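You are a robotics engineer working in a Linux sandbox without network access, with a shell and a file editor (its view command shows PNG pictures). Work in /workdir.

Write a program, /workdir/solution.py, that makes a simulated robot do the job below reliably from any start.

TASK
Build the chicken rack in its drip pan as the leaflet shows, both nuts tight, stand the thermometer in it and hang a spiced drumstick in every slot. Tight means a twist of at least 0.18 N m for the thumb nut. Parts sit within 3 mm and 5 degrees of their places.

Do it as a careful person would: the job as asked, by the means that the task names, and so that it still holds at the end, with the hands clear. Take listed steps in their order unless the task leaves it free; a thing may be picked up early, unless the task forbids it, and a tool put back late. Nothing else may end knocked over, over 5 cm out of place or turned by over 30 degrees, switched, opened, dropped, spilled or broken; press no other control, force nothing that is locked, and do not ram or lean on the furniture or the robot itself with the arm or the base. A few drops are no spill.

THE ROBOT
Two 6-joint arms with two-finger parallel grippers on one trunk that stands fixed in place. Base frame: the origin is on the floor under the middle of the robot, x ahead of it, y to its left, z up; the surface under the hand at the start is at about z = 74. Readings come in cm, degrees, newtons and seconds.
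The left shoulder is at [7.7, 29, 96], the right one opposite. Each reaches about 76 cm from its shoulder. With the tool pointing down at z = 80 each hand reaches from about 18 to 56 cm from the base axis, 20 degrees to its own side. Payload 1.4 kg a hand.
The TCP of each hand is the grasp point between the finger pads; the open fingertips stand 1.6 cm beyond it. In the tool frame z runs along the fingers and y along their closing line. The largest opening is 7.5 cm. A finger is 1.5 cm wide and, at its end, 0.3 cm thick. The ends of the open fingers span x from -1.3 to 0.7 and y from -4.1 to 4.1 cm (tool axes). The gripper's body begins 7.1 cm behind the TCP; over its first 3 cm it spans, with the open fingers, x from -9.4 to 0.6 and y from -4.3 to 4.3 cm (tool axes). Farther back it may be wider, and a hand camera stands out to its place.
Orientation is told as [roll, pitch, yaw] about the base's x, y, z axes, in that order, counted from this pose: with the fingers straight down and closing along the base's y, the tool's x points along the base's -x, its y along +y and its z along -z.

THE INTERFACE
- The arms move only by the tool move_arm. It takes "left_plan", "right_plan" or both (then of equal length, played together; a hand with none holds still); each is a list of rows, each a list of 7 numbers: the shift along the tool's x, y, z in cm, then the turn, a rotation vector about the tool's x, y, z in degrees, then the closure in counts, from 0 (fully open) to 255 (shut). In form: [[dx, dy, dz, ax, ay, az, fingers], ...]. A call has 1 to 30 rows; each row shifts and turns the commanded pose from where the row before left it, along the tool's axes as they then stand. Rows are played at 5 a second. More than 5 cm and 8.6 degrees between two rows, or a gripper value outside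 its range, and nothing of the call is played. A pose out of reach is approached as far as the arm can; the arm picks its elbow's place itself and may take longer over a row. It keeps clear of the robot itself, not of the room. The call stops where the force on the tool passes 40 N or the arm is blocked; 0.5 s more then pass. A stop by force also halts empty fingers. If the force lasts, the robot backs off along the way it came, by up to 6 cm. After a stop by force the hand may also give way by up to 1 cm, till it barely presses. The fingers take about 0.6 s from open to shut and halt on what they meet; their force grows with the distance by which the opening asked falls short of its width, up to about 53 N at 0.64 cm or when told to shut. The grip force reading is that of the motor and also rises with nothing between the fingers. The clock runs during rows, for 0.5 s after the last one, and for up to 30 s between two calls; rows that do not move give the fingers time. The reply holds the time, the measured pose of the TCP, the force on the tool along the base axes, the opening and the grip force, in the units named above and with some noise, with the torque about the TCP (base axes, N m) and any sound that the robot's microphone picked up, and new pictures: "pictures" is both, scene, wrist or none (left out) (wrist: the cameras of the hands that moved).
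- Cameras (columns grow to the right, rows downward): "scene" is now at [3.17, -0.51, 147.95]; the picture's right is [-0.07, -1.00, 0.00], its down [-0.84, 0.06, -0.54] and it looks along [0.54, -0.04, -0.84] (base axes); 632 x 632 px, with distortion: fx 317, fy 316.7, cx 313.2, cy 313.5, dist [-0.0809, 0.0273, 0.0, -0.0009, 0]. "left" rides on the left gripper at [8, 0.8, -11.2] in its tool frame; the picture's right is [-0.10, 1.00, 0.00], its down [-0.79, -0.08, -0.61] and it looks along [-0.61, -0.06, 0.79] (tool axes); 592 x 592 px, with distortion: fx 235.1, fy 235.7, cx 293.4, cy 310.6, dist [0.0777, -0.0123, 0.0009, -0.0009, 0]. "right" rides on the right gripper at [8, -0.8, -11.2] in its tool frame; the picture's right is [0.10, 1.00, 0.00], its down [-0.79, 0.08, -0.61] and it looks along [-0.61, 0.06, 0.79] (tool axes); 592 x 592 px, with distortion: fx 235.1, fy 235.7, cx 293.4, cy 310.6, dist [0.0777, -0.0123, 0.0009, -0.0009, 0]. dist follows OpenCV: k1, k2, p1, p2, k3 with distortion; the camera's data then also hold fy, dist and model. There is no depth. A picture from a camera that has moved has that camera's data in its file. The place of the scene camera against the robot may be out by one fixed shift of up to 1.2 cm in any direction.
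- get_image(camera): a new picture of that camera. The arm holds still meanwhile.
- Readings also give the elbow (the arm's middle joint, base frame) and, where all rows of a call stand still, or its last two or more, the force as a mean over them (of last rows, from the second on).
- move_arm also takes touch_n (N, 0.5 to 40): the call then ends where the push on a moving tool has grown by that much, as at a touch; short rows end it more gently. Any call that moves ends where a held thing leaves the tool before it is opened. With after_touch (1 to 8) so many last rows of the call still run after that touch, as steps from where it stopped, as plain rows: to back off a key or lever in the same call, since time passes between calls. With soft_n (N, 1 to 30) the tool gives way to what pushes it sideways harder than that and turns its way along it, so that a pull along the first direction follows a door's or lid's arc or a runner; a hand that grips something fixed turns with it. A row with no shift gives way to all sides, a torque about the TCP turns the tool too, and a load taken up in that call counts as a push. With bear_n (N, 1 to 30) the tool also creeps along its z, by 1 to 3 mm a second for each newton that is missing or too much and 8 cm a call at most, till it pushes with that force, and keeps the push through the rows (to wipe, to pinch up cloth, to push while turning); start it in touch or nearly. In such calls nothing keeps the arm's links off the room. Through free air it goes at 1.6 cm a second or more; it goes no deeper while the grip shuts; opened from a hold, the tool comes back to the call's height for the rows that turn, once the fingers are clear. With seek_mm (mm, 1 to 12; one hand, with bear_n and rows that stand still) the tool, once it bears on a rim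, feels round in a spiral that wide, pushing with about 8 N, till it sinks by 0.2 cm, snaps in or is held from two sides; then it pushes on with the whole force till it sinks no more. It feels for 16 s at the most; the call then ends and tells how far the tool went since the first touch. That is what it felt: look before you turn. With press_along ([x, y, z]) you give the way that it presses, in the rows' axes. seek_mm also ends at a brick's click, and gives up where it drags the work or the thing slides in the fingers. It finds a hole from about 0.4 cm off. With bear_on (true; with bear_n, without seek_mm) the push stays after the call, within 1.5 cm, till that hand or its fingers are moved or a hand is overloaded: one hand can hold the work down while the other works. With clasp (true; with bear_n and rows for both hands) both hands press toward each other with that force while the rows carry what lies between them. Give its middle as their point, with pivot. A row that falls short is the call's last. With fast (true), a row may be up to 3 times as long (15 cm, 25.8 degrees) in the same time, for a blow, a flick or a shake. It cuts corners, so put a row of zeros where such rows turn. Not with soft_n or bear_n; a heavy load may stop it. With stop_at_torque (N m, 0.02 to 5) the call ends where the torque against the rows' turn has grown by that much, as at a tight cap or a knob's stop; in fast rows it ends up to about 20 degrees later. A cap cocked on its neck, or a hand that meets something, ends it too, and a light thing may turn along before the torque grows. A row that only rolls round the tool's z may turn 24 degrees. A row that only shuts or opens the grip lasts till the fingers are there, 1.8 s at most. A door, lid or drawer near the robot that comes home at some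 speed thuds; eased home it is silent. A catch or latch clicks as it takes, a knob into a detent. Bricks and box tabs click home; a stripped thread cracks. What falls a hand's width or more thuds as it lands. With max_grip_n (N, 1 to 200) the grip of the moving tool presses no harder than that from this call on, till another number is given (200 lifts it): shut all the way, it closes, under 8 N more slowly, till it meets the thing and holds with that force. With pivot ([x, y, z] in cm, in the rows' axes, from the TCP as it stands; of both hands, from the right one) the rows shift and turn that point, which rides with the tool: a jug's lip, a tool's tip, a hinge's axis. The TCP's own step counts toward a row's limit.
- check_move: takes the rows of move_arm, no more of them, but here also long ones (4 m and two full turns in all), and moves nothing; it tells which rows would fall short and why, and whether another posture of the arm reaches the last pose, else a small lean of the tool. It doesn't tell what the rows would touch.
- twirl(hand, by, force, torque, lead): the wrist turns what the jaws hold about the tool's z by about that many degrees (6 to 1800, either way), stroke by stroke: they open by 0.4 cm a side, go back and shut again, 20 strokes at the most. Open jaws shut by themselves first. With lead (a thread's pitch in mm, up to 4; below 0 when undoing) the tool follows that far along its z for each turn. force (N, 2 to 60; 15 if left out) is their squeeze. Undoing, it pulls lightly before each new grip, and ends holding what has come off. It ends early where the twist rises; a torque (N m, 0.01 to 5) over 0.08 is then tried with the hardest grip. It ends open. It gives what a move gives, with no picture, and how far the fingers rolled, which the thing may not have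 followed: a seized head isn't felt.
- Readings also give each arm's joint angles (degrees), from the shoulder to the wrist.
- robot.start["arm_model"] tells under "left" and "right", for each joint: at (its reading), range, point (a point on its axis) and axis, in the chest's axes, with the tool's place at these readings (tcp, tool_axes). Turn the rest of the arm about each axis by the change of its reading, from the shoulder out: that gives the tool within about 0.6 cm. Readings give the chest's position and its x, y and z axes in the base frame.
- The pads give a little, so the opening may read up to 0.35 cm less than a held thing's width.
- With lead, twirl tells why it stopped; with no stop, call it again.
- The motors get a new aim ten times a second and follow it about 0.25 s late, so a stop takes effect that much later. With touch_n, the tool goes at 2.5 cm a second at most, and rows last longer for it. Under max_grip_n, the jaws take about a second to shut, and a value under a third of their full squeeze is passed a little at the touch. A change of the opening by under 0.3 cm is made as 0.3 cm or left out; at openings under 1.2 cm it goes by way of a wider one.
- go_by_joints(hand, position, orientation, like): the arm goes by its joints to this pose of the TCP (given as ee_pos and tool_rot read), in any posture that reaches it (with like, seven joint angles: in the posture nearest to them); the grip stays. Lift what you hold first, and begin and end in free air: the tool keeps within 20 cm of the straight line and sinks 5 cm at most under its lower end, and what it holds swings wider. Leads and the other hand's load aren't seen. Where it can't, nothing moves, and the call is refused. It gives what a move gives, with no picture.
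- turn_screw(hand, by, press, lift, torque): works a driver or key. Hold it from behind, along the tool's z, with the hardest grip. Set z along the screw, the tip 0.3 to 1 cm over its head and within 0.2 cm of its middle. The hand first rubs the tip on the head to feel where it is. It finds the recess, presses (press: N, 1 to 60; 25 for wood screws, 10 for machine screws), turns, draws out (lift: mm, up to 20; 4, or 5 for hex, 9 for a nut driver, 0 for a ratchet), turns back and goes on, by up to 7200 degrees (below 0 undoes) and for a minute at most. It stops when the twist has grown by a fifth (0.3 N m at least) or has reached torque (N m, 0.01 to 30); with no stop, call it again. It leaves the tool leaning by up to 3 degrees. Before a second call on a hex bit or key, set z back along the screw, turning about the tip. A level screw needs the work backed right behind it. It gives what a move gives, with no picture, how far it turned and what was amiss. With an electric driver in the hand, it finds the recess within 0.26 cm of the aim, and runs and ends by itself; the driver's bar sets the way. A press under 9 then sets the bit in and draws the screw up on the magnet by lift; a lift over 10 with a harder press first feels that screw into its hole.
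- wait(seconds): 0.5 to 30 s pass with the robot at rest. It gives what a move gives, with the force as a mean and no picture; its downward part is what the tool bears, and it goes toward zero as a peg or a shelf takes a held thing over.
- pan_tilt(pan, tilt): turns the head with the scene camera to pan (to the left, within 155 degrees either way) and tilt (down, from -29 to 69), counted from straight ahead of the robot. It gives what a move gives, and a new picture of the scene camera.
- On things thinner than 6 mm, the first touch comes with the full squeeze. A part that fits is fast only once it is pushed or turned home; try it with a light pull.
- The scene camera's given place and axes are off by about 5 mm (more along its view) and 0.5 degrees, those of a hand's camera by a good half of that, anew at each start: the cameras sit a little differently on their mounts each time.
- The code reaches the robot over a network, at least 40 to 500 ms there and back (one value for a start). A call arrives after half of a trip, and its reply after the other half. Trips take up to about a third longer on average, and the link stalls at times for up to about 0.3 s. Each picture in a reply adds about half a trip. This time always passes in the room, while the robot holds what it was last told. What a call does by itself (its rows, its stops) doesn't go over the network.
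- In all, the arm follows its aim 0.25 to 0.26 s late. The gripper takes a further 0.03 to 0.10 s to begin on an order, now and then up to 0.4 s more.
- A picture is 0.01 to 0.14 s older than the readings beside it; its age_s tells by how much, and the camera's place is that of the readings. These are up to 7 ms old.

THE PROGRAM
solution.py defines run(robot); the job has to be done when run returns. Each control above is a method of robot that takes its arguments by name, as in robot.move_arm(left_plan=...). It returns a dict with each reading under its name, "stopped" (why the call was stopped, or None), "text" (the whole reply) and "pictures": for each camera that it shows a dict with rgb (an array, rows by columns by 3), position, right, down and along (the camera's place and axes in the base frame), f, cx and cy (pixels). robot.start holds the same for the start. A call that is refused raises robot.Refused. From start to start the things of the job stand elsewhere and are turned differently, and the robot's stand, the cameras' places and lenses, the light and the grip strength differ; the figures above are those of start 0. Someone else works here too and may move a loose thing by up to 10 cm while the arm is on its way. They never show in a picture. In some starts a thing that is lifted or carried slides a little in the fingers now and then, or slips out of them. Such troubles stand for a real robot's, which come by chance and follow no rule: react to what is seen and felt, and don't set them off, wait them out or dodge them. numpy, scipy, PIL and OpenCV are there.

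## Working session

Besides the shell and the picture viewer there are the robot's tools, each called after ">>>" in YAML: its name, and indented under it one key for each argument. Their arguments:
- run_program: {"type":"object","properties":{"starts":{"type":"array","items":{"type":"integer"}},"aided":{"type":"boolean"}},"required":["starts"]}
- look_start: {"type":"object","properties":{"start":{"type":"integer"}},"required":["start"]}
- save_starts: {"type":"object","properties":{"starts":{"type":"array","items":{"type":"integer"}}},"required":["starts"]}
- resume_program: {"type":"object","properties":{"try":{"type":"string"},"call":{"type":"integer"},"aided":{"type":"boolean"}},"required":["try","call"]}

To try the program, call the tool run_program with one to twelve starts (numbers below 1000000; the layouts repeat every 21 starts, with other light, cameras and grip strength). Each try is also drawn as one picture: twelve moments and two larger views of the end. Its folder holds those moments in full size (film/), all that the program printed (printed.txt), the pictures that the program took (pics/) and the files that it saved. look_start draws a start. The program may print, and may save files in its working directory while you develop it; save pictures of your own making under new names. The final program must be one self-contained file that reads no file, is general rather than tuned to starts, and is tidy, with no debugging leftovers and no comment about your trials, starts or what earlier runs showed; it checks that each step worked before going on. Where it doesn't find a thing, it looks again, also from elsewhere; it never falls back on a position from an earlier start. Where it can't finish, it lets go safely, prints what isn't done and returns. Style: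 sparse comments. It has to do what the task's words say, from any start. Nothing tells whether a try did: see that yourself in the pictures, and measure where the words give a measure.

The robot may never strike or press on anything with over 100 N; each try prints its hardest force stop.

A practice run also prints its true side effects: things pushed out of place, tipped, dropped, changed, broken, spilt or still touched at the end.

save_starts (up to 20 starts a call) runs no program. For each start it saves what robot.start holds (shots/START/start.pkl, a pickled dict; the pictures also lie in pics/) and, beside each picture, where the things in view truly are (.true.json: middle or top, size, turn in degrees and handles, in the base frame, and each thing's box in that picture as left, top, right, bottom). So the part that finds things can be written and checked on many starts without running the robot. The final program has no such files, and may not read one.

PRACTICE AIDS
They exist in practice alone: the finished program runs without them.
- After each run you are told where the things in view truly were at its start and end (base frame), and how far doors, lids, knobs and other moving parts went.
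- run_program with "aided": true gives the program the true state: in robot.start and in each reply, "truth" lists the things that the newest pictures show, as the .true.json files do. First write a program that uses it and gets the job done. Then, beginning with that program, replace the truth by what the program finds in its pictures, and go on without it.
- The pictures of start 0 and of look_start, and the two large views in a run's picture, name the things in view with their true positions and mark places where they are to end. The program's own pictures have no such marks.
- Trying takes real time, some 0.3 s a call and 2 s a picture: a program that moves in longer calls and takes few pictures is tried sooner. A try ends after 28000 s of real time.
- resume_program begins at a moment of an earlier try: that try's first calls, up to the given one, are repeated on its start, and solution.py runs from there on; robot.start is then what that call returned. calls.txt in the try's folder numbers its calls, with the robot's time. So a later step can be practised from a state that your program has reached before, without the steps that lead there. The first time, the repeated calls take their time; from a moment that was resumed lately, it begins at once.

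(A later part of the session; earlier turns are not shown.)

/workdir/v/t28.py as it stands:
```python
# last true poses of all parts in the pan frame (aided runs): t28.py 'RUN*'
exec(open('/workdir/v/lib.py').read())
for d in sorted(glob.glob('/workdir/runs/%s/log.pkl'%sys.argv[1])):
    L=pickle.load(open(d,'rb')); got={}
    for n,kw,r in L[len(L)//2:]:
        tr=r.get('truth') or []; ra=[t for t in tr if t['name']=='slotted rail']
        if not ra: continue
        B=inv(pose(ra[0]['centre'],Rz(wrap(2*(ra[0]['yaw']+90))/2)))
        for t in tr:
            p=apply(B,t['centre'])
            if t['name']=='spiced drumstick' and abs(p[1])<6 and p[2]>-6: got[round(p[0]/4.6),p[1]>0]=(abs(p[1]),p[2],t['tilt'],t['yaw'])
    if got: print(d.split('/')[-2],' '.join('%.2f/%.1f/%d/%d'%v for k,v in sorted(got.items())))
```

>>> run_program:
  starts: [85,91,92,95,97,99,100,101,103,88,102,84]
  aided: true

```text
start 85: the program ran to its end; ended at 2882 s after 1157 calls; force stops 0; side effects: none; picture: runs/036_start85/film.png
truly, at the start (base frame, cm): drip pan middle [52.9, -3.8, 75.0], turned -91.0 degrees; rack upright middle [38.3, -43.2, 82.2], turned -84.0 degrees; rack upright middle [44.0, -41.0, 82.2], turned -90.0 degrees; cross brace middle [54.1, 44.0, 74.6], turned -76.0 degrees; slotted rail middle [46.7, 32.2, 75.0], turned -94.0 degrees; oven thermometer middle [51.7, -47.4, 75.8], turned 64.0 degrees; spiced drumstick middle [37.5, 14.5, 76.5], turned -178.0 degrees; spiced drumstick middle [44.5, 14.8, 76.5], turned -178.0 degrees; spiced drumstick middle [51.5, 15.1, 76.5], turned -178.0 degrees; spiced drumstick middle [58.4, 15.4, 76.5], turned -178.0 degrees; spiced drumstick middle [65.4, 15.7, 76.5], turned -178.0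 degrees; spiced drumstick middle [36.9, -25.7, 76.5], turned 4.0 degrees; spiced drumstick middle [43.9, -25.2, 76.5], turned 4.0 degrees; spiced drumstick middle [50.8, -24.8, 76.5], turned 4.0 degrees; spiced drumstick middle [57.8, -24.3, 76.5], turned 4.0 degrees; spiced drumstick middle [64.8, -23.8, 76.5], turned 4.0 degrees
truly, at the end (base frame, cm): drip pan middle [39.2, 1.6, 75.0], turned -95.0 degrees; rack upright middle [26.1, 2.8, 83.3], turned 85.0 degrees; rack upright middle [52.7, 0.5, 82.6], turned -95.0 degrees; cross brace middle [39.3, 1.6, 76.6], turned -95.0 degrees; slotted rail middle [39.6, 1.7, 90.6], turned -95.0 degrees; oven thermometer middle [39.6, 1.6, 88.7], turned 141.0 degrees; spiced drumstick middle [44.2, 4.5, 85.3], turned 0.0 degrees; spiced drumstick middle [48.9, 4.1, 85.2], turned 21.0 degrees; spiced drumstick middle [59.4, 33.0, 75.8], turned 65.0 degrees; spiced drumstick middle [41.8, 12.7, 76.3], turned 108.0 degrees; spiced drumstick middle [65.0, 20.5, 76.6], turned -180.0 degrees; spiced drumstick middle [48.5, -2.4, 85.2], turned 103.0 degrees; spiced drumstick middle [43.7, -2.2, 85.3], turned 114.0 degrees; spiced drumstick middle [39.1, -1.8, 85.4], turned 163.0 degrees; spiced drumstick middle [34.5, -1.1, 85.5], turned -173.0 degrees; spiced drumstick middle [32.7, -12.9, 75.7], turned -155.0 degrees
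solution.py:1186: RuntimeWarning: Mean of empty slice.
  return min(a.mean(), b.mean(), c.mean())
  ret = ret.dtype.type(ret / rcount)
solution.py:1198: RuntimeWarning: Mean of empty slice.
  return (self.read(self.view.edge_field(blur), self.edges, moves) * self.weights).sum(2).mean(1)
  ret = um.true_divide(
solution.py:1195: RuntimeWarning: Mean of empty slice.
  return self.read(image, self.inner, moves).mean(1) - self.read(image, self.outer, moves).mean(1)
open: 4

start 91: the program ran to its end; ended at 1586 s after 888 calls; force stops 0; side effects: none; picture: runs/036_start91/film.png
truly, at the start (base frame, cm): drip pan middle [41.0, -2.2, 75.0], turned 98.0 degrees; rack upright middle [25.9, -44.6, 82.2], turned -115.0 degrees; rack upright middle [38.8, -41.1, 82.2], turned -103.0 degrees; cross brace middle [50.2, 44.7, 74.6], turned -77.0 degrees; slotted rail middle [48.3, 33.0, 75.0], turned -93.0 degrees; oven thermometer middle [61.8, -41.9, 75.8], turned 28.0 degrees; spiced drumstick middle [25.9, 17.3, 76.5], turned -178.0 degrees; spiced drumstick middle [32.9, 17.6, 76.5], turned -178.0 degrees; spiced drumstick middle [39.9, 17.8, 76.5], turned -178.0 degrees; spiced drumstick middle [46.9, 18.0, 76.5], turned -178.0 degrees; spiced drumstick middle [53.9, 18.2, 76.5], turned -178.0 degrees; spiced drumstick middle [24.7, -25.1, 76.5], turned 1.0 degrees; spiced drumstick middle [31.7, -24.9, 76.5], turned 1.0 degrees; spiced drumstick middle [38.7, -24.7, 76.5], turned 1.0 degrees; spiced drumstick middle [45.7, -24.6, 76.5], turned 1.0 degrees; spiced drumstick middle [52.7, -24.4, 76.5], turned 1.0 degrees
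truly, at the end (base frame, cm): drip pan middle [41.0, -2.2, 75.0], turned 98.0 degrees; rack upright middle [54.2, -0.3, 82.6], turned 98.0 degrees; rack upright middle [27.8, -4.0, 82.6], turned -82.0 degrees; cross brace middle [41.0, -2.2, 76.2], turned -82.0 degrees; slotted rail middle [40.9, -2.2, 90.2], turned -82.0 degrees; oven thermometer middle [41.0, -2.1, 88.3], turned 56.0 degrees; spiced drumstick middle [31.2, -0.2, 85.0], turned -27.0 degrees; spiced drumstick middle [35.8, 0.5, 85.0], turned -28.0 degrees; spiced drumstick middle [40.4, 0.9, 85.0], turned 8.0 degrees; spiced drumstick middle [49.7, 2.3, 85.0], turned 20.0 degrees; spiced drumstick middle [45.0, 1.6, 85.0], turned 20.0 degrees; spiced drumstick middle [41.5, -5.4, 85.0], turned -172.0 degrees; spiced drumstick middle [46.0, -4.7, 85.0], turned 152.0 degrees; spiced drumstick middle [50.6, -4.1, 85.0], turned 152.0 degrees; spiced drumstick middle [36.9, -6.1, 85.0], turned -172.0 degrees; spiced drumstick middle [32.2, -6.7, 85.0], turned -172.0 degrees
open: 0

start 92: the program ran to its end; ended at 1529 s after 841 calls; force stops 0; side effects: none; picture: runs/036_start92/film.png
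truly, at the start (base frame, cm): drip pan middle [42.4, -2.9, 75.0], turned -89.0 degrees; rack upright middle [26.4, -38.2, 82.2], turned -60.0 degrees; rack upright middle [35.8, -42.4, 82.2], turned -91.0 degrees; cross brace middle [36.3, 43.1, 74.6], turned -86.0 degrees; slotted rail middle [49.3, 32.5, 75.0], turned -93.0 degrees; oven thermometer middle [50.7, -49.3, 75.8], turned 116.0 degrees; spiced drumstick middle [27.9, 14.7, 76.5], turned -179.0 degrees; spiced drumstick middle [34.9, 14.8, 76.5], turned -179.0 degrees; spiced drumstick middle [41.9, 14.9, 76.5], turned -179.0 degrees; spiced drumstick middle [48.9, 15.1, 76.5], turned -179.0 degrees; spiced drumstick middle [55.9, 15.2, 76.5], turned -179.0 degrees; spiced drumstick middle [24.0, -22.3, 76.5], turned 1.0 degrees; spiced drumstick middle [31.0, -22.1, 76.5], turned 1.0 degrees; spiced drumstick middle [38.0, -21.9, 76.5], turned 1.0 degrees; spiced drumstick middle [45.0, -21.7, 76.5], turned 1.0 degrees; spiced drumstick middle [52.0, -21.6, 76.5], turned 1.0 degrees
truly, at the end (base frame, cm): drip pan middle [42.4, -2.9, 75.0], turned -89.0 degrees; rack upright middle [29.0, -3.2, 82.6], turned -89.0 degrees; rack upright middle [55.7, -2.6, 82.6], turned -89.0 degrees; cross brace middle [42.4, -3.0, 76.2], turned -89.0 degrees; slotted rail middle [42.3, -2.9, 90.2], turned -89.0 degrees; oven thermometer middle [42.4, -2.9, 88.3], turned -177.0 degrees; spiced drumstick middle [33.2, 0.5, 85.0], turned -23.0 degrees; spiced drumstick middle [37.6, 0.3, 85.0], turned 1.0 degrees; spiced drumstick middle [51.5, 0.7, 85.0], turned 25.0 degrees; spiced drumstick middle [46.9, 0.5, 85.0], turned 13.0 degrees; spiced drumstick middle [42.3, 0.3, 85.0], turned 14.0 degrees; spiced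 drumstick middle [42.4, -6.1, 85.0], turned -178.0 degrees; spiced drumstick middle [47.0, -6.1, 85.0], turned -179.0 degrees; spiced drumstick middle [51.6, -5.9, 85.0], turned 146.0 degrees; spiced drumstick middle [37.8, -6.2, 85.0], turned -179.0 degrees; spiced drumstick middle [33.1, -6.3, 85.0], turned -179.0 degrees
open: 0

start 95: the program ran to its end; ended at 1747 s after 944 calls; force stops 0; side effects: none; picture: runs/036_start95/film.png
truly, at the start (base frame, cm): drip pan middle [46.7, -2.4, 75.0], turned -91.0 degrees; rack upright middle [32.1, -36.5, 82.2], turned -68.0 degrees; rack upright middle [42.8, -38.5, 82.2], turned -83.0 degrees; cross brace middle [40.6, 44.3, 74.6], turned -93.0 degrees; slotted rail middle [43.8, 33.8, 75.0], turned -86.0 degrees; spiced drumstick middle [32.6, 18.1, 76.5], turned 176.0 degrees; spiced drumstick middle [39.6, 17.7, 76.5], turned 176.0 degrees; spiced drumstick middle [46.6, 17.2, 76.5], turned 176.0 degrees; spiced drumstick middle [53.6, 16.8, 76.5], turned 176.0 degrees; spiced drumstick middle [60.5, 16.4, 76.5], turned 176.0 degrees; spiced drumstick middle [32.8, -22.7, 76.5], turned 6.0 degrees; spiced drumstick middle [39.8, -22.0, 76.5], turned 6.0 degrees; spiced drumstick middle [46.7, -21.2, 76.5], turned 6.0 degrees; spiced drumstick middle [53.7, -20.4, 76.5], turned 6.0 degrees; spiced drumstick middle [60.6, -19.6, 76.5], turned 6.0 degrees; thumb nut middle [41.4, -48.1, 74.9], turned -54.0 degrees
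truly, at the end (base frame, cm): drip pan middle [43.4, -1.7, 75.0], turned -91.0 degrees; rack upright middle [30.0, -1.5, 82.6], turned -91.0 degrees; rack upright middle [56.7, -1.9, 82.6], turned -91.0 degrees; cross brace middle [43.4, -1.7, 76.2], turned -91.0 degrees; slotted rail middle [43.3, -1.7, 90.2], turned -91.0 degrees; oven thermometer middle [43.3, -1.6, 88.3], turned 98.0 degrees; spiced drumstick middle [43.2, 1.7, 85.0], turned 11.0 degrees; spiced drumstick middle [47.9, 1.6, 85.0], turned 23.0 degrees; spiced drumstick middle [52.4, 2.2, 85.0], turned 17.0 degrees; spiced drumstick middle [38.7, 1.6, 85.0], turned 12.0 degrees; spiced drumstick middle [34.0, 1.8, 85.0], turned -25.0 degrees; spiced drumstick middle [43.2, -5.0, 85.0], turned 166.0 degrees; spiced drumstick middle [52.4, -5.2, 85.0], turned 115.0 degrees; spiced drumstick middle [47.8, -5.0, 85.0], turned 155.0 degrees; spiced drumstick middle [38.6, -4.9, 85.0], turned 167.0 degrees; spiced drumstick middle [34.0, -4.8, 85.0], turned 179.0 degrees
open: 0

start 97: the program ran to its end; ended at 1767 s after 967 calls; force stops 0; side effects: none; picture: runs/036_start97/film.png
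truly, at the start (base frame, cm): drip pan middle [48.9, -3.3, 75.0], turned -90.0 degrees; rack upright middle [33.9, -43.8, 82.2], turned -93.0 degrees; rack upright middle [39.0, -43.0, 82.2], turned -94.0 degrees; cross brace middle [44.3, 44.1, 74.6], turned -85.0 degrees; slotted rail middle [47.8, 33.7, 75.0], turned -90.0 degrees; oven thermometer middle [66.1, -52.1, 75.8], turned -152.0 degrees; spiced drumstick middle [34.7, 16.6, 76.5], turned -174.0 degrees; spiced drumstick middle [41.7, 17.4, 76.5], turned -174.0 degrees; spiced drumstick middle [48.6, 18.2, 76.5], turned -174.0 degrees; spiced drumstick middle [55.6, 19.0, 76.5], turned -174.0 degrees; spiced drumstick middle [62.5, 19.8, 76.5], turned -174.0 degrees; spiced drumstick middle [37.4, -24.7, 76.5], turned 2.0 degrees; spiced drumstick middle [44.4, -24.5, 76.5], turned 2.0 degrees; spiced drumstick middle [51.4, -24.3, 76.5], turned 2.0 degrees; spiced drumstick middle [58.4, -24.1, 76.5], turned 2.0 degrees; spiced drumstick middle [65.4, -23.8, 76.5], turned 2.0 degrees
truly, at the end (base frame, cm): drip pan middle [43.5, -4.3, 75.0], turned -90.0 degrees; rack upright middle [30.1, -4.4, 82.6], turned 90.0 degrees; rack upright middle [56.9, -4.3, 82.6], turned -90.0 degrees; cross brace middle [43.5, -4.4, 76.2], turned -90.0 degrees; slotted rail middle [43.4, -4.3, 90.2], turned -89.0 degrees; oven thermometer middle [43.4, -4.3, 88.3], turned 118.0 degrees; spiced drumstick middle [43.4, -1.0, 85.0], turned 13.0 degrees; spiced drumstick middle [38.7, -1.1, 85.0], turned 12.0 degrees; spiced drumstick middle [52.4, -0.9, 85.0], turned 25.0 degrees; spiced drumstick middle [47.9, -1.1, 85.0], turned 25.0 degrees; spiced drumstick middle [34.2, -1.2, 85.0], turned 12.0 degrees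; spiced drumstick middle [48.0, -7.6, 85.0], turned 156.0 degrees; spiced drumstick middle [43.3, -7.5, 85.0], turned -180.0 degrees; spiced drumstick middle [52.6, -7.5, 85.0], turned 144.0 degrees; spiced drumstick middle [38.7, -7.7, 85.0], turned -180.0 degrees; spiced drumstick middle [34.1, -7.8, 85.0], turned 156.0 degrees
open: 0

start 99: the program ran to its end; ended at 1705 s after 952 calls; force stops 0; side effects: none; picture: runs/036_start99/film.png
truly, at the start (base frame, cm): drip pan middle [45.1, -3.2, 75.0], turned -90.0 degrees; rack upright middle [32.1, -45.6, 82.2], turned -89.0 degrees; rack upright middle [39.5, -39.9, 82.2], turned -89.0 degrees; cross brace middle [43.2, 41.9, 74.6], turned -86.0 degrees; slotted rail middle [56.4, 31.0, 75.0], turned -96.0 degrees; oven thermometer middle [65.3, -33.4, 75.8], turned 122.0 degrees; spiced drumstick middle [33.2, 14.8, 76.5], turned -180.0 degrees; spiced drumstick middle [40.2, 14.8, 76.5], turned -180.0 degrees; spiced drumstick middle [47.2, 14.8, 76.5], turned -180.0 degrees; spiced drumstick middle [54.2, 14.8, 76.5], turned -180.0 degrees; spiced drumstick middle [61.2, 14.8, 76.5], turned -180.0 degrees; spiced drumstick middle [29.4, -25.4, 76.5], turned 4.0 degrees; spiced drumstick middle [36.4, -24.9, 76.5], turned 4.0 degrees; spiced drumstick middle [43.4, -24.5, 76.5], turned 4.0 degrees; spiced drumstick middle [50.3, -24.0, 76.5], turned 4.0 degrees; spiced drumstick middle [57.3, -23.5, 76.5], turned 4.0 degrees
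truly, at the end (base frame, cm): drip pan middle [45.1, -3.3, 75.0], turned -91.0 degrees; rack upright middle [31.8, -3.2, 82.6], turned 89.0 degrees; rack upright middle [58.5, -3.4, 82.6], turned -91.0 degrees; cross brace middle [45.1, -3.4, 76.2], turned -90.0 degrees; slotted rail middle [45.1, -3.3, 90.2], turned -90.0 degrees; oven thermometer middle [45.0, -3.3, 88.3], turned 171.0 degrees; spiced drumstick middle [40.5, 0.1, 85.0], turned -24.0 degrees; spiced drumstick middle [45.0, 0.0, 85.0], turned 12.0 degrees; spiced drumstick middle [54.2, -0.1, 85.0], turned 24.0 degrees; spiced drumstick middle [49.6, -0.1, 85.0], turned 24.0 degrees; spiced drumstick middle [36.0, 0.1, 85.0], turned -24.0 degrees; spiced drumstick middle [45.1, -6.5, 85.0], turned 168.0 degrees; spiced drumstick middle [54.4, -6.7, 85.0], turned 119.0 degrees; spiced drumstick middle [49.8, -6.6, 85.0], turned 156.0 degrees; spiced drumstick middle [40.5, -6.5, 85.0], turned 167.0 degrees; spiced drumstick middle [35.9, -6.4, 85.0], turned 180.0 degrees
open: 0

start 100: the program ran to its end; ended at 1755 s after 906 calls; force stops 0; side effects: none; picture: runs/036_start100/film.png
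truly, at the start (base frame, cm): drip pan middle [41.0, -3.7, 75.0], turned -86.0 degrees; rack upright middle [25.5, -42.8, 82.2], turned -102.0 degrees; rack upright middle [38.4, -37.4, 82.2], turned -109.0 degrees; cross brace middle [34.4, 45.0, 74.6], turned 102.0 degrees; slotted rail middle [40.0, 32.2, 75.0], turned 99.0 degrees; oven thermometer middle [63.0, -42.9, 75.8], turned 61.0 degrees; spiced drumstick middle [26.0, 14.3, 76.5], turned -180.0 degrees; spiced drumstick middle [33.0, 14.3, 76.5], turned -180.0 degrees; spiced drumstick middle [40.0, 14.3, 76.5], turned -180.0 degrees; spiced drumstick middle [47.0, 14.3, 76.5], turned -180.0 degrees; spiced drumstick middle [54.0, 14.3, 76.5], turned -180.0 degrees; spiced drumstick middle [25.7, -22.8, 76.5], turned -1.0 degrees; spiced drumstick middle [32.7, -22.9, 76.5], turned -1.0 degrees; spiced drumstick middle [39.7, -23.0, 76.5], turned -1.0 degrees; spiced drumstick middle [46.7, -23.1, 76.5], turned -1.0 degrees; spiced drumstick middle [53.7, -23.1, 76.5], turned -1.0 degrees
truly, at the end (base frame, cm): drip pan middle [41.0, -3.7, 75.0], turned -86.0 degrees; rack upright middle [27.7, -4.8, 82.6], turned -86.0 degrees; rack upright middle [54.4, -2.7, 82.6], turned -86.0 degrees; cross brace middle [41.0, -3.8, 76.2], turned 95.0 degrees; slotted rail middle [41.0, -3.7, 90.2], turned 95.0 degrees; oven thermometer middle [40.9, -3.8, 88.3], turned 165.0 degrees; spiced drumstick middle [31.5, -1.2, 85.0], turned -31.0 degrees; spiced drumstick middle [36.0, -0.7, 85.0], turned -19.0 degrees; spiced drumstick middle [50.0, 0.2, 85.0], turned 30.0 degrees; spiced drumstick middle [40.6, -0.6, 85.0], turned 5.0 degrees; spiced drumstick middle [45.2, -0.1, 85.0], turned 17.0 degrees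; spiced drumstick middle [41.1, -7.0, 85.0], turned -176.0 degrees; spiced drumstick middle [45.9, -6.5, 85.0], turned 160.0 degrees; spiced drumstick middle [50.4, -6.2, 85.0], turned 148.0 degrees; spiced drumstick middle [31.9, -7.7, 85.0], turned -175.0 degrees; spiced drumstick middle [36.5, -7.4, 85.0], turned -176.0 degrees
open: 0

start 101: the program ran to its end; ended at 2043 s after 983 calls; force stops 0; side effects: none; picture: runs/036_start101/film.png
truly, at the start (base frame, cm): drip pan middle [52.1, -5.6, 75.0], turned -91.0 degrees; rack upright middle [36.5, -40.2, 82.2], turned -93.0 degrees; rack upright middle [49.2, -41.1, 82.2], turned -71.0 degrees; cross brace middle [44.6, 46.2, 74.6], turned 83.0 degrees; slotted rail middle [53.6, 33.3, 75.0], turned -105.0 degrees; oven thermometer middle [37.3, -50.4, 75.8], turned 178.0 degrees; spiced drumstick middle [37.3, 14.0, 76.5], turned 177.0 degrees; spiced drumstick middle [44.3, 13.7, 76.5], turned 177.0 degrees; spiced drumstick middle [51.3, 13.4, 76.5], turned 177.0 degrees; spiced drumstick middle [58.3, 13.1, 76.5], turned 177.0 degrees; spiced drumstick middle [65.3, 12.8, 76.5], turned 177.0 degrees; spiced drumstick middle [38.2, -23.6, 76.5], turned 1.0 degrees; spiced drumstick middle [45.2, -23.5, 76.5], turned 1.0 degrees; spiced drumstick middle [52.2, -23.3, 76.5], turned 1.0 degrees; spiced drumstick middle [59.2, -23.2, 76.5], turned 1.0 degrees; spiced drumstick middle [66.2, -23.0, 76.5], turned 1.0 degrees
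truly, at the end (base frame, cm): drip pan middle [44.7, -4.9, 75.0], turned -91.0 degrees; rack upright middle [31.3, -4.7, 82.6], turned 89.0 degrees; rack upright middle [58.0, -5.2, 82.6], turned -92.0 degrees; cross brace middle [44.7, -5.0, 76.2], turned 89.0 degrees; slotted rail middle [44.6, -4.9, 90.2], turned -91.0 degrees; oven thermometer middle [44.7, -4.8, 88.3], turned 126.0 degrees; spiced drumstick middle [53.9, -1.7, 85.0], turned 50.0 degrees; spiced drumstick middle [49.4, -1.8, 85.0], turned 24.0 degrees; spiced drumstick middle [44.8, -1.7, 85.0], turned 11.0 degrees; spiced drumstick middle [40.2, -1.6, 85.0], turned 12.0 degrees; spiced drumstick middle [35.4, -1.6, 85.0], turned 11.0 degrees; spiced drumstick middle [49.3, -8.2, 85.0], turned 143.0 degrees; spiced drumstick middle [53.7, -8.5, 85.0], turned 130.0 degrees; spiced drumstick middle [44.4, -8.2, 85.0], turned -169.0 degrees; spiced drumstick middle [40.0, -8.0, 85.0], turned -169.0 degrees; spiced drumstick middle [35.2, -8.0, 85.0], turned 155.0 degrees
open: 0

start 103: the program ran to its end; ended at 1624 s after 885 calls; force stops 0; side effects: none; picture: runs/036_start103/film.png
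truly, at the start (base frame, cm): drip pan middle [38.5, -2.6, 75.0], turned -83.0 degrees; rack upright middle [25.2, -41.5, 82.2], turned -89.0 degrees; rack upright middle [33.6, -45.6, 82.2], turned -88.0 degrees; cross brace middle [41.8, 44.8, 74.6], turned 69.0 degrees; slotted rail middle [41.0, 31.9, 75.0], turned -86.0 degrees; oven thermometer middle [34.6, -35.4, 75.8], turned 77.0 degrees; spiced drumstick middle [24.8, 16.7, 76.5], turned 180.0 degrees; spiced drumstick middle [31.8, 16.6, 76.5], turned 180.0 degrees; spiced drumstick middle [38.8, 16.6, 76.5], turned 180.0 degrees; spiced drumstick middle [45.8, 16.5, 76.5], turned 180.0 degrees; spiced drumstick middle [52.8, 16.5, 76.5], turned 180.0 degrees; spiced drumstick middle [27.0, -22.4, 76.5], turned 1.0 degrees; spiced drumstick middle [34.0, -22.3, 76.5], turned 1.0 degrees; spiced drumstick middle [41.0, -22.2, 76.5], turned 1.0 degrees; spiced drumstick middle [48.0, -22.2, 76.5], turned 1.0 degrees; spiced drumstick middle [55.0, -22.1, 76.5], turned 1.0 degrees
truly, at the end (base frame, cm): drip pan middle [38.6, -2.6, 75.0], turned -83.0 degrees; rack upright middle [25.3, -4.2, 82.6], turned -83.0 degrees; rack upright middle [51.9, -0.9, 82.6], turned -83.0 degrees; cross brace middle [38.6, -2.6, 76.2], turned 97.0 degrees; slotted rail middle [38.5, -2.5, 90.2], turned -83.0 degrees; oven thermometer middle [38.4, -2.5, 88.3], turned 173.0 degrees; spiced drumstick middle [29.1, -0.6, 85.0], turned -29.0 degrees; spiced drumstick middle [33.6, 0.1, 85.0], turned -29.0 degrees; spiced drumstick middle [42.7, 1.2, 85.0], turned 8.0 degrees; spiced drumstick middle [38.2, 0.6, 85.0], turned 7.0 degrees; spiced drumstick middle [47.1, 2.0, 85.0], turned 19.0 degrees; spiced drumstick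 middle [39.1, -6.0, 85.0], turned -173.0 degrees; spiced drumstick middle [48.1, -4.6, 85.0], turned 151.0 degrees; spiced drumstick middle [43.6, -5.1, 85.0], turned 163.0 degrees; spiced drumstick middle [34.3, -6.3, 85.0], turned -161.0 degrees; spiced drumstick middle [29.6, -6.9, 85.0], turned -161.0 degrees
open: 0

start 88: the program ran to its end; ended at 2892 s after 1392 calls; force stops 0; side effects: none; picture: runs/036_start88/film.png
truly, at the start (base frame, cm): drip pan middle [36.1, -5.2, 75.0], turned -80.0 degrees; rack upright middle [22.7, -44.5, 82.2], turned -84.0 degrees; rack upright middle [30.7, -46.0, 82.2], turned -102.0 degrees; cross brace middle [34.9, 41.1, 74.6], turned -91.0 degrees; slotted rail middle [37.6, 29.2, 75.0], turned -87.0 degrees; oven thermometer middle [55.2, -49.7, 75.8], turned -49.0 degrees; spiced drumstick middle [20.0, 14.9, 76.5], turned 179.0 degrees; spiced drumstick middle [27.0, 14.8, 76.5], turned 179.0 degrees; spiced drumstick middle [34.0, 14.6, 76.5], turned 179.0 degrees; spiced drumstick middle [41.0, 14.5, 76.5], turned 179.0 degrees; spiced drumstick middle [48.0, 14.4, 76.5], turned 179.0 degrees; spiced drumstick middle [22.4, -25.7, 76.5], turned -2.0 degrees; spiced drumstick middle [29.4, -25.9, 76.5], turned -2.0 degrees; spiced drumstick middle [36.4, -26.2, 76.5], turned -2.0 degrees; spiced drumstick middle [43.4, -26.5, 76.5], turned -2.0 degrees; spiced drumstick middle [50.4, -26.7, 76.5], turned -2.0 degrees
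truly, at the end (base frame, cm): drip pan middle [36.1, -7.9, 75.0], turned -73.0 degrees; rack upright middle [23.3, -11.9, 82.6], turned -73.0 degrees; rack upright middle [48.8, -4.0, 82.6], turned -73.0 degrees; cross brace middle [36.1, -7.9, 76.2], turned -142.0 degrees; slotted rail middle [36.1, -7.9, 90.2], turned -73.0 degrees; oven thermometer middle [36.1, -7.9, 88.3], turned 71.0 degrees; spiced drumstick middle [26.5, -7.5, 85.0], turned -79.0 degrees; spiced drumstick middle [30.9, -6.2, 85.0], turned -56.0 degrees; spiced drumstick middle [35.2, -4.7, 85.0], turned -2.0 degrees; spiced drumstick middle [43.8, -1.9, 85.0], turned 80.0 degrees; spiced drumstick middle [39.6, -3.5, 85.0], turned 17.0 degrees; spiced drumstick middle [28.2, -13.7, 85.0], turned -128.0 degrees; spiced drumstick middle [41.3, -9.6, 85.0], turned -163.0 degrees; spiced drumstick middle [45.9, -8.4, 85.0], turned 161.0 degrees; spiced drumstick middle [36.9, -11.0, 85.0], turned -175.0 degrees; spiced drumstick middle [32.6, -12.3, 85.0], turned -164.0 degrees
open: 1

start 102: the program ran to its end; ended at 1833 s after 861 calls; force stops 0; side effects: none; picture: runs/036_start102/film.png
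truly, at the start (base frame, cm): drip pan middle [37.3, -1.6, 75.0], turned -89.0 degrees; rack upright middle [25.3, -45.1, 82.2], turned -70.0 degrees; rack upright middle [43.4, -42.5, 82.2], turned -77.0 degrees; cross brace middle [44.3, 45.6, 74.6], turned -91.0 degrees; slotted rail middle [46.4, 34.6, 75.0], turned -93.0 degrees; oven thermometer middle [63.8, -45.3, 75.8], turned 141.0 degrees; spiced drumstick middle [24.4, 19.3, 76.5], turned 177.0 degrees; spiced drumstick middle [31.4, 19.0, 76.5], turned 177.0 degrees; spiced drumstick middle [38.4, 18.6, 76.5], turned 177.0 degrees; spiced drumstick middle [45.4, 18.3, 76.5], turned 177.0 degrees; spiced drumstick middle [52.4, 18.0, 76.5], turned 177.0 degrees; spiced drumstick middle [26.5, -26.1, 76.5], turned 1.0 degrees; spiced drumstick middle [33.5, -26.0, 76.5], turned 1.0 degrees; spiced drumstick middle [40.5, -25.9, 76.5], turned 1.0 degrees; spiced drumstick middle [47.5, -25.7, 76.5], turned 1.0 degrees; spiced drumstick middle [54.5, -25.6, 76.5], turned 1.0 degrees
truly, at the end (base frame, cm): drip pan middle [37.3, -1.6, 75.0], turned -89.0 degrees; rack upright middle [24.0, -1.8, 82.6], turned -89.0 degrees; rack upright middle [50.7, -1.3, 82.6], turned -89.0 degrees; cross brace middle [37.3, -1.6, 76.2], turned -89.0 degrees; slotted rail middle [37.3, -1.5, 90.2], turned -89.0 degrees; oven thermometer middle [37.4, -1.5, 88.3], turned 135.0 degrees; spiced drumstick middle [28.1, 1.6, 85.0], turned -23.0 degrees; spiced drumstick middle [37.2, 1.7, 85.0], turned -11.0 degrees; spiced drumstick middle [32.6, 1.7, 85.0], turned -23.0 degrees; spiced drumstick middle [46.5, 1.9, 85.0], turned 25.0 degrees; spiced drumstick middle [41.9, 1.8, 85.0], turned 13.0 degrees; spiced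 drumstick middle [37.4, -4.7, 85.0], turned -179.0 degrees; spiced drumstick middle [42.0, -4.6, 85.0], turned 169.0 degrees; spiced drumstick middle [46.6, -4.5, 85.0], turned 157.0 degrees; spiced drumstick middle [32.8, -4.8, 85.0], turned -179.0 degrees; spiced drumstick middle [28.1, -5.1, 85.0], turned -155.0 degrees
open: 0

start 84: the program ran to its end; ended at 1627 s after 894 calls; force stops 0; side effects: none; picture: runs/036_start84/film.png
truly, at the start (base frame, cm): drip pan middle [49.7, -4.8, 75.0], turned -92.0 degrees; rack upright middle [36.8, -39.0, 82.2], turned -87.0 degrees; rack upright middle [45.5, -37.5, 82.2], turned -61.0 degrees; cross brace middle [44.8, 44.5, 74.6], turned -93.0 degrees; slotted rail middle [59.7, 33.6, 75.0], turned -98.0 degrees; oven thermometer middle [34.4, -49.8, 75.8], turned 75.0 degrees; spiced drumstick middle [36.7, 16.1, 76.5], turned 178.0 degrees; spiced drumstick middle [43.7, 15.8, 76.5], turned 178.0 degrees; spiced drumstick middle [50.7, 15.6, 76.5], turned 178.0 degrees; spiced drumstick middle [57.7, 15.3, 76.5], turned 178.0 degrees; spiced drumstick middle [64.6, 15.0, 76.5], turned 178.0 degrees; spiced drumstick middle [35.9, -22.5, 76.5], turned -2.0 degrees; spiced drumstick middle [42.9, -22.7, 76.5], turned -2.0 degrees; spiced drumstick middle [49.9, -23.0, 76.5], turned -2.0 degrees; spiced drumstick middle [56.8, -23.3, 76.5], turned -2.0 degrees; spiced drumstick middle [63.8, -23.6, 76.5], turned -2.0 degrees
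truly, at the end (base frame, cm): drip pan middle [44.8, -3.5, 75.0], turned -93.0 degrees; rack upright middle [31.5, -2.9, 82.6], turned 87.0 degrees; rack upright middle [58.1, -4.1, 82.6], turned -93.0 degrees; cross brace middle [44.8, -3.5, 76.2], turned -93.0 degrees; slotted rail middle [44.8, -3.5, 90.2], turned -92.0 degrees; oven thermometer middle [44.9, -3.5, 88.3], turned 162.0 degrees; spiced drumstick middle [49.6, -0.5, 85.0], turned 21.0 degrees; spiced drumstick middle [45.0, -0.3, 85.0], turned 9.0 degrees; spiced drumstick middle [54.1, -0.7, 85.0], turned 22.0 degrees; spiced drumstick middle [40.5, -0.1, 85.0], turned 10.0 degrees; spiced drumstick middle [35.7, 0.1, 85.0], turned 9.0 degrees; spiced drumstick middle [44.6, -7.0, 85.0], turned 164.0 degrees; spiced drumstick middle [53.9, -7.2, 85.0], turned 129.0 degrees; spiced drumstick middle [49.4, -6.9, 85.0], turned 153.0 degrees; spiced drumstick middle [40.0, -6.5, 85.0], turned 165.0 degrees; spiced drumstick middle [35.3, -6.3, 85.0], turned 141.0 degrees
open: 0
```

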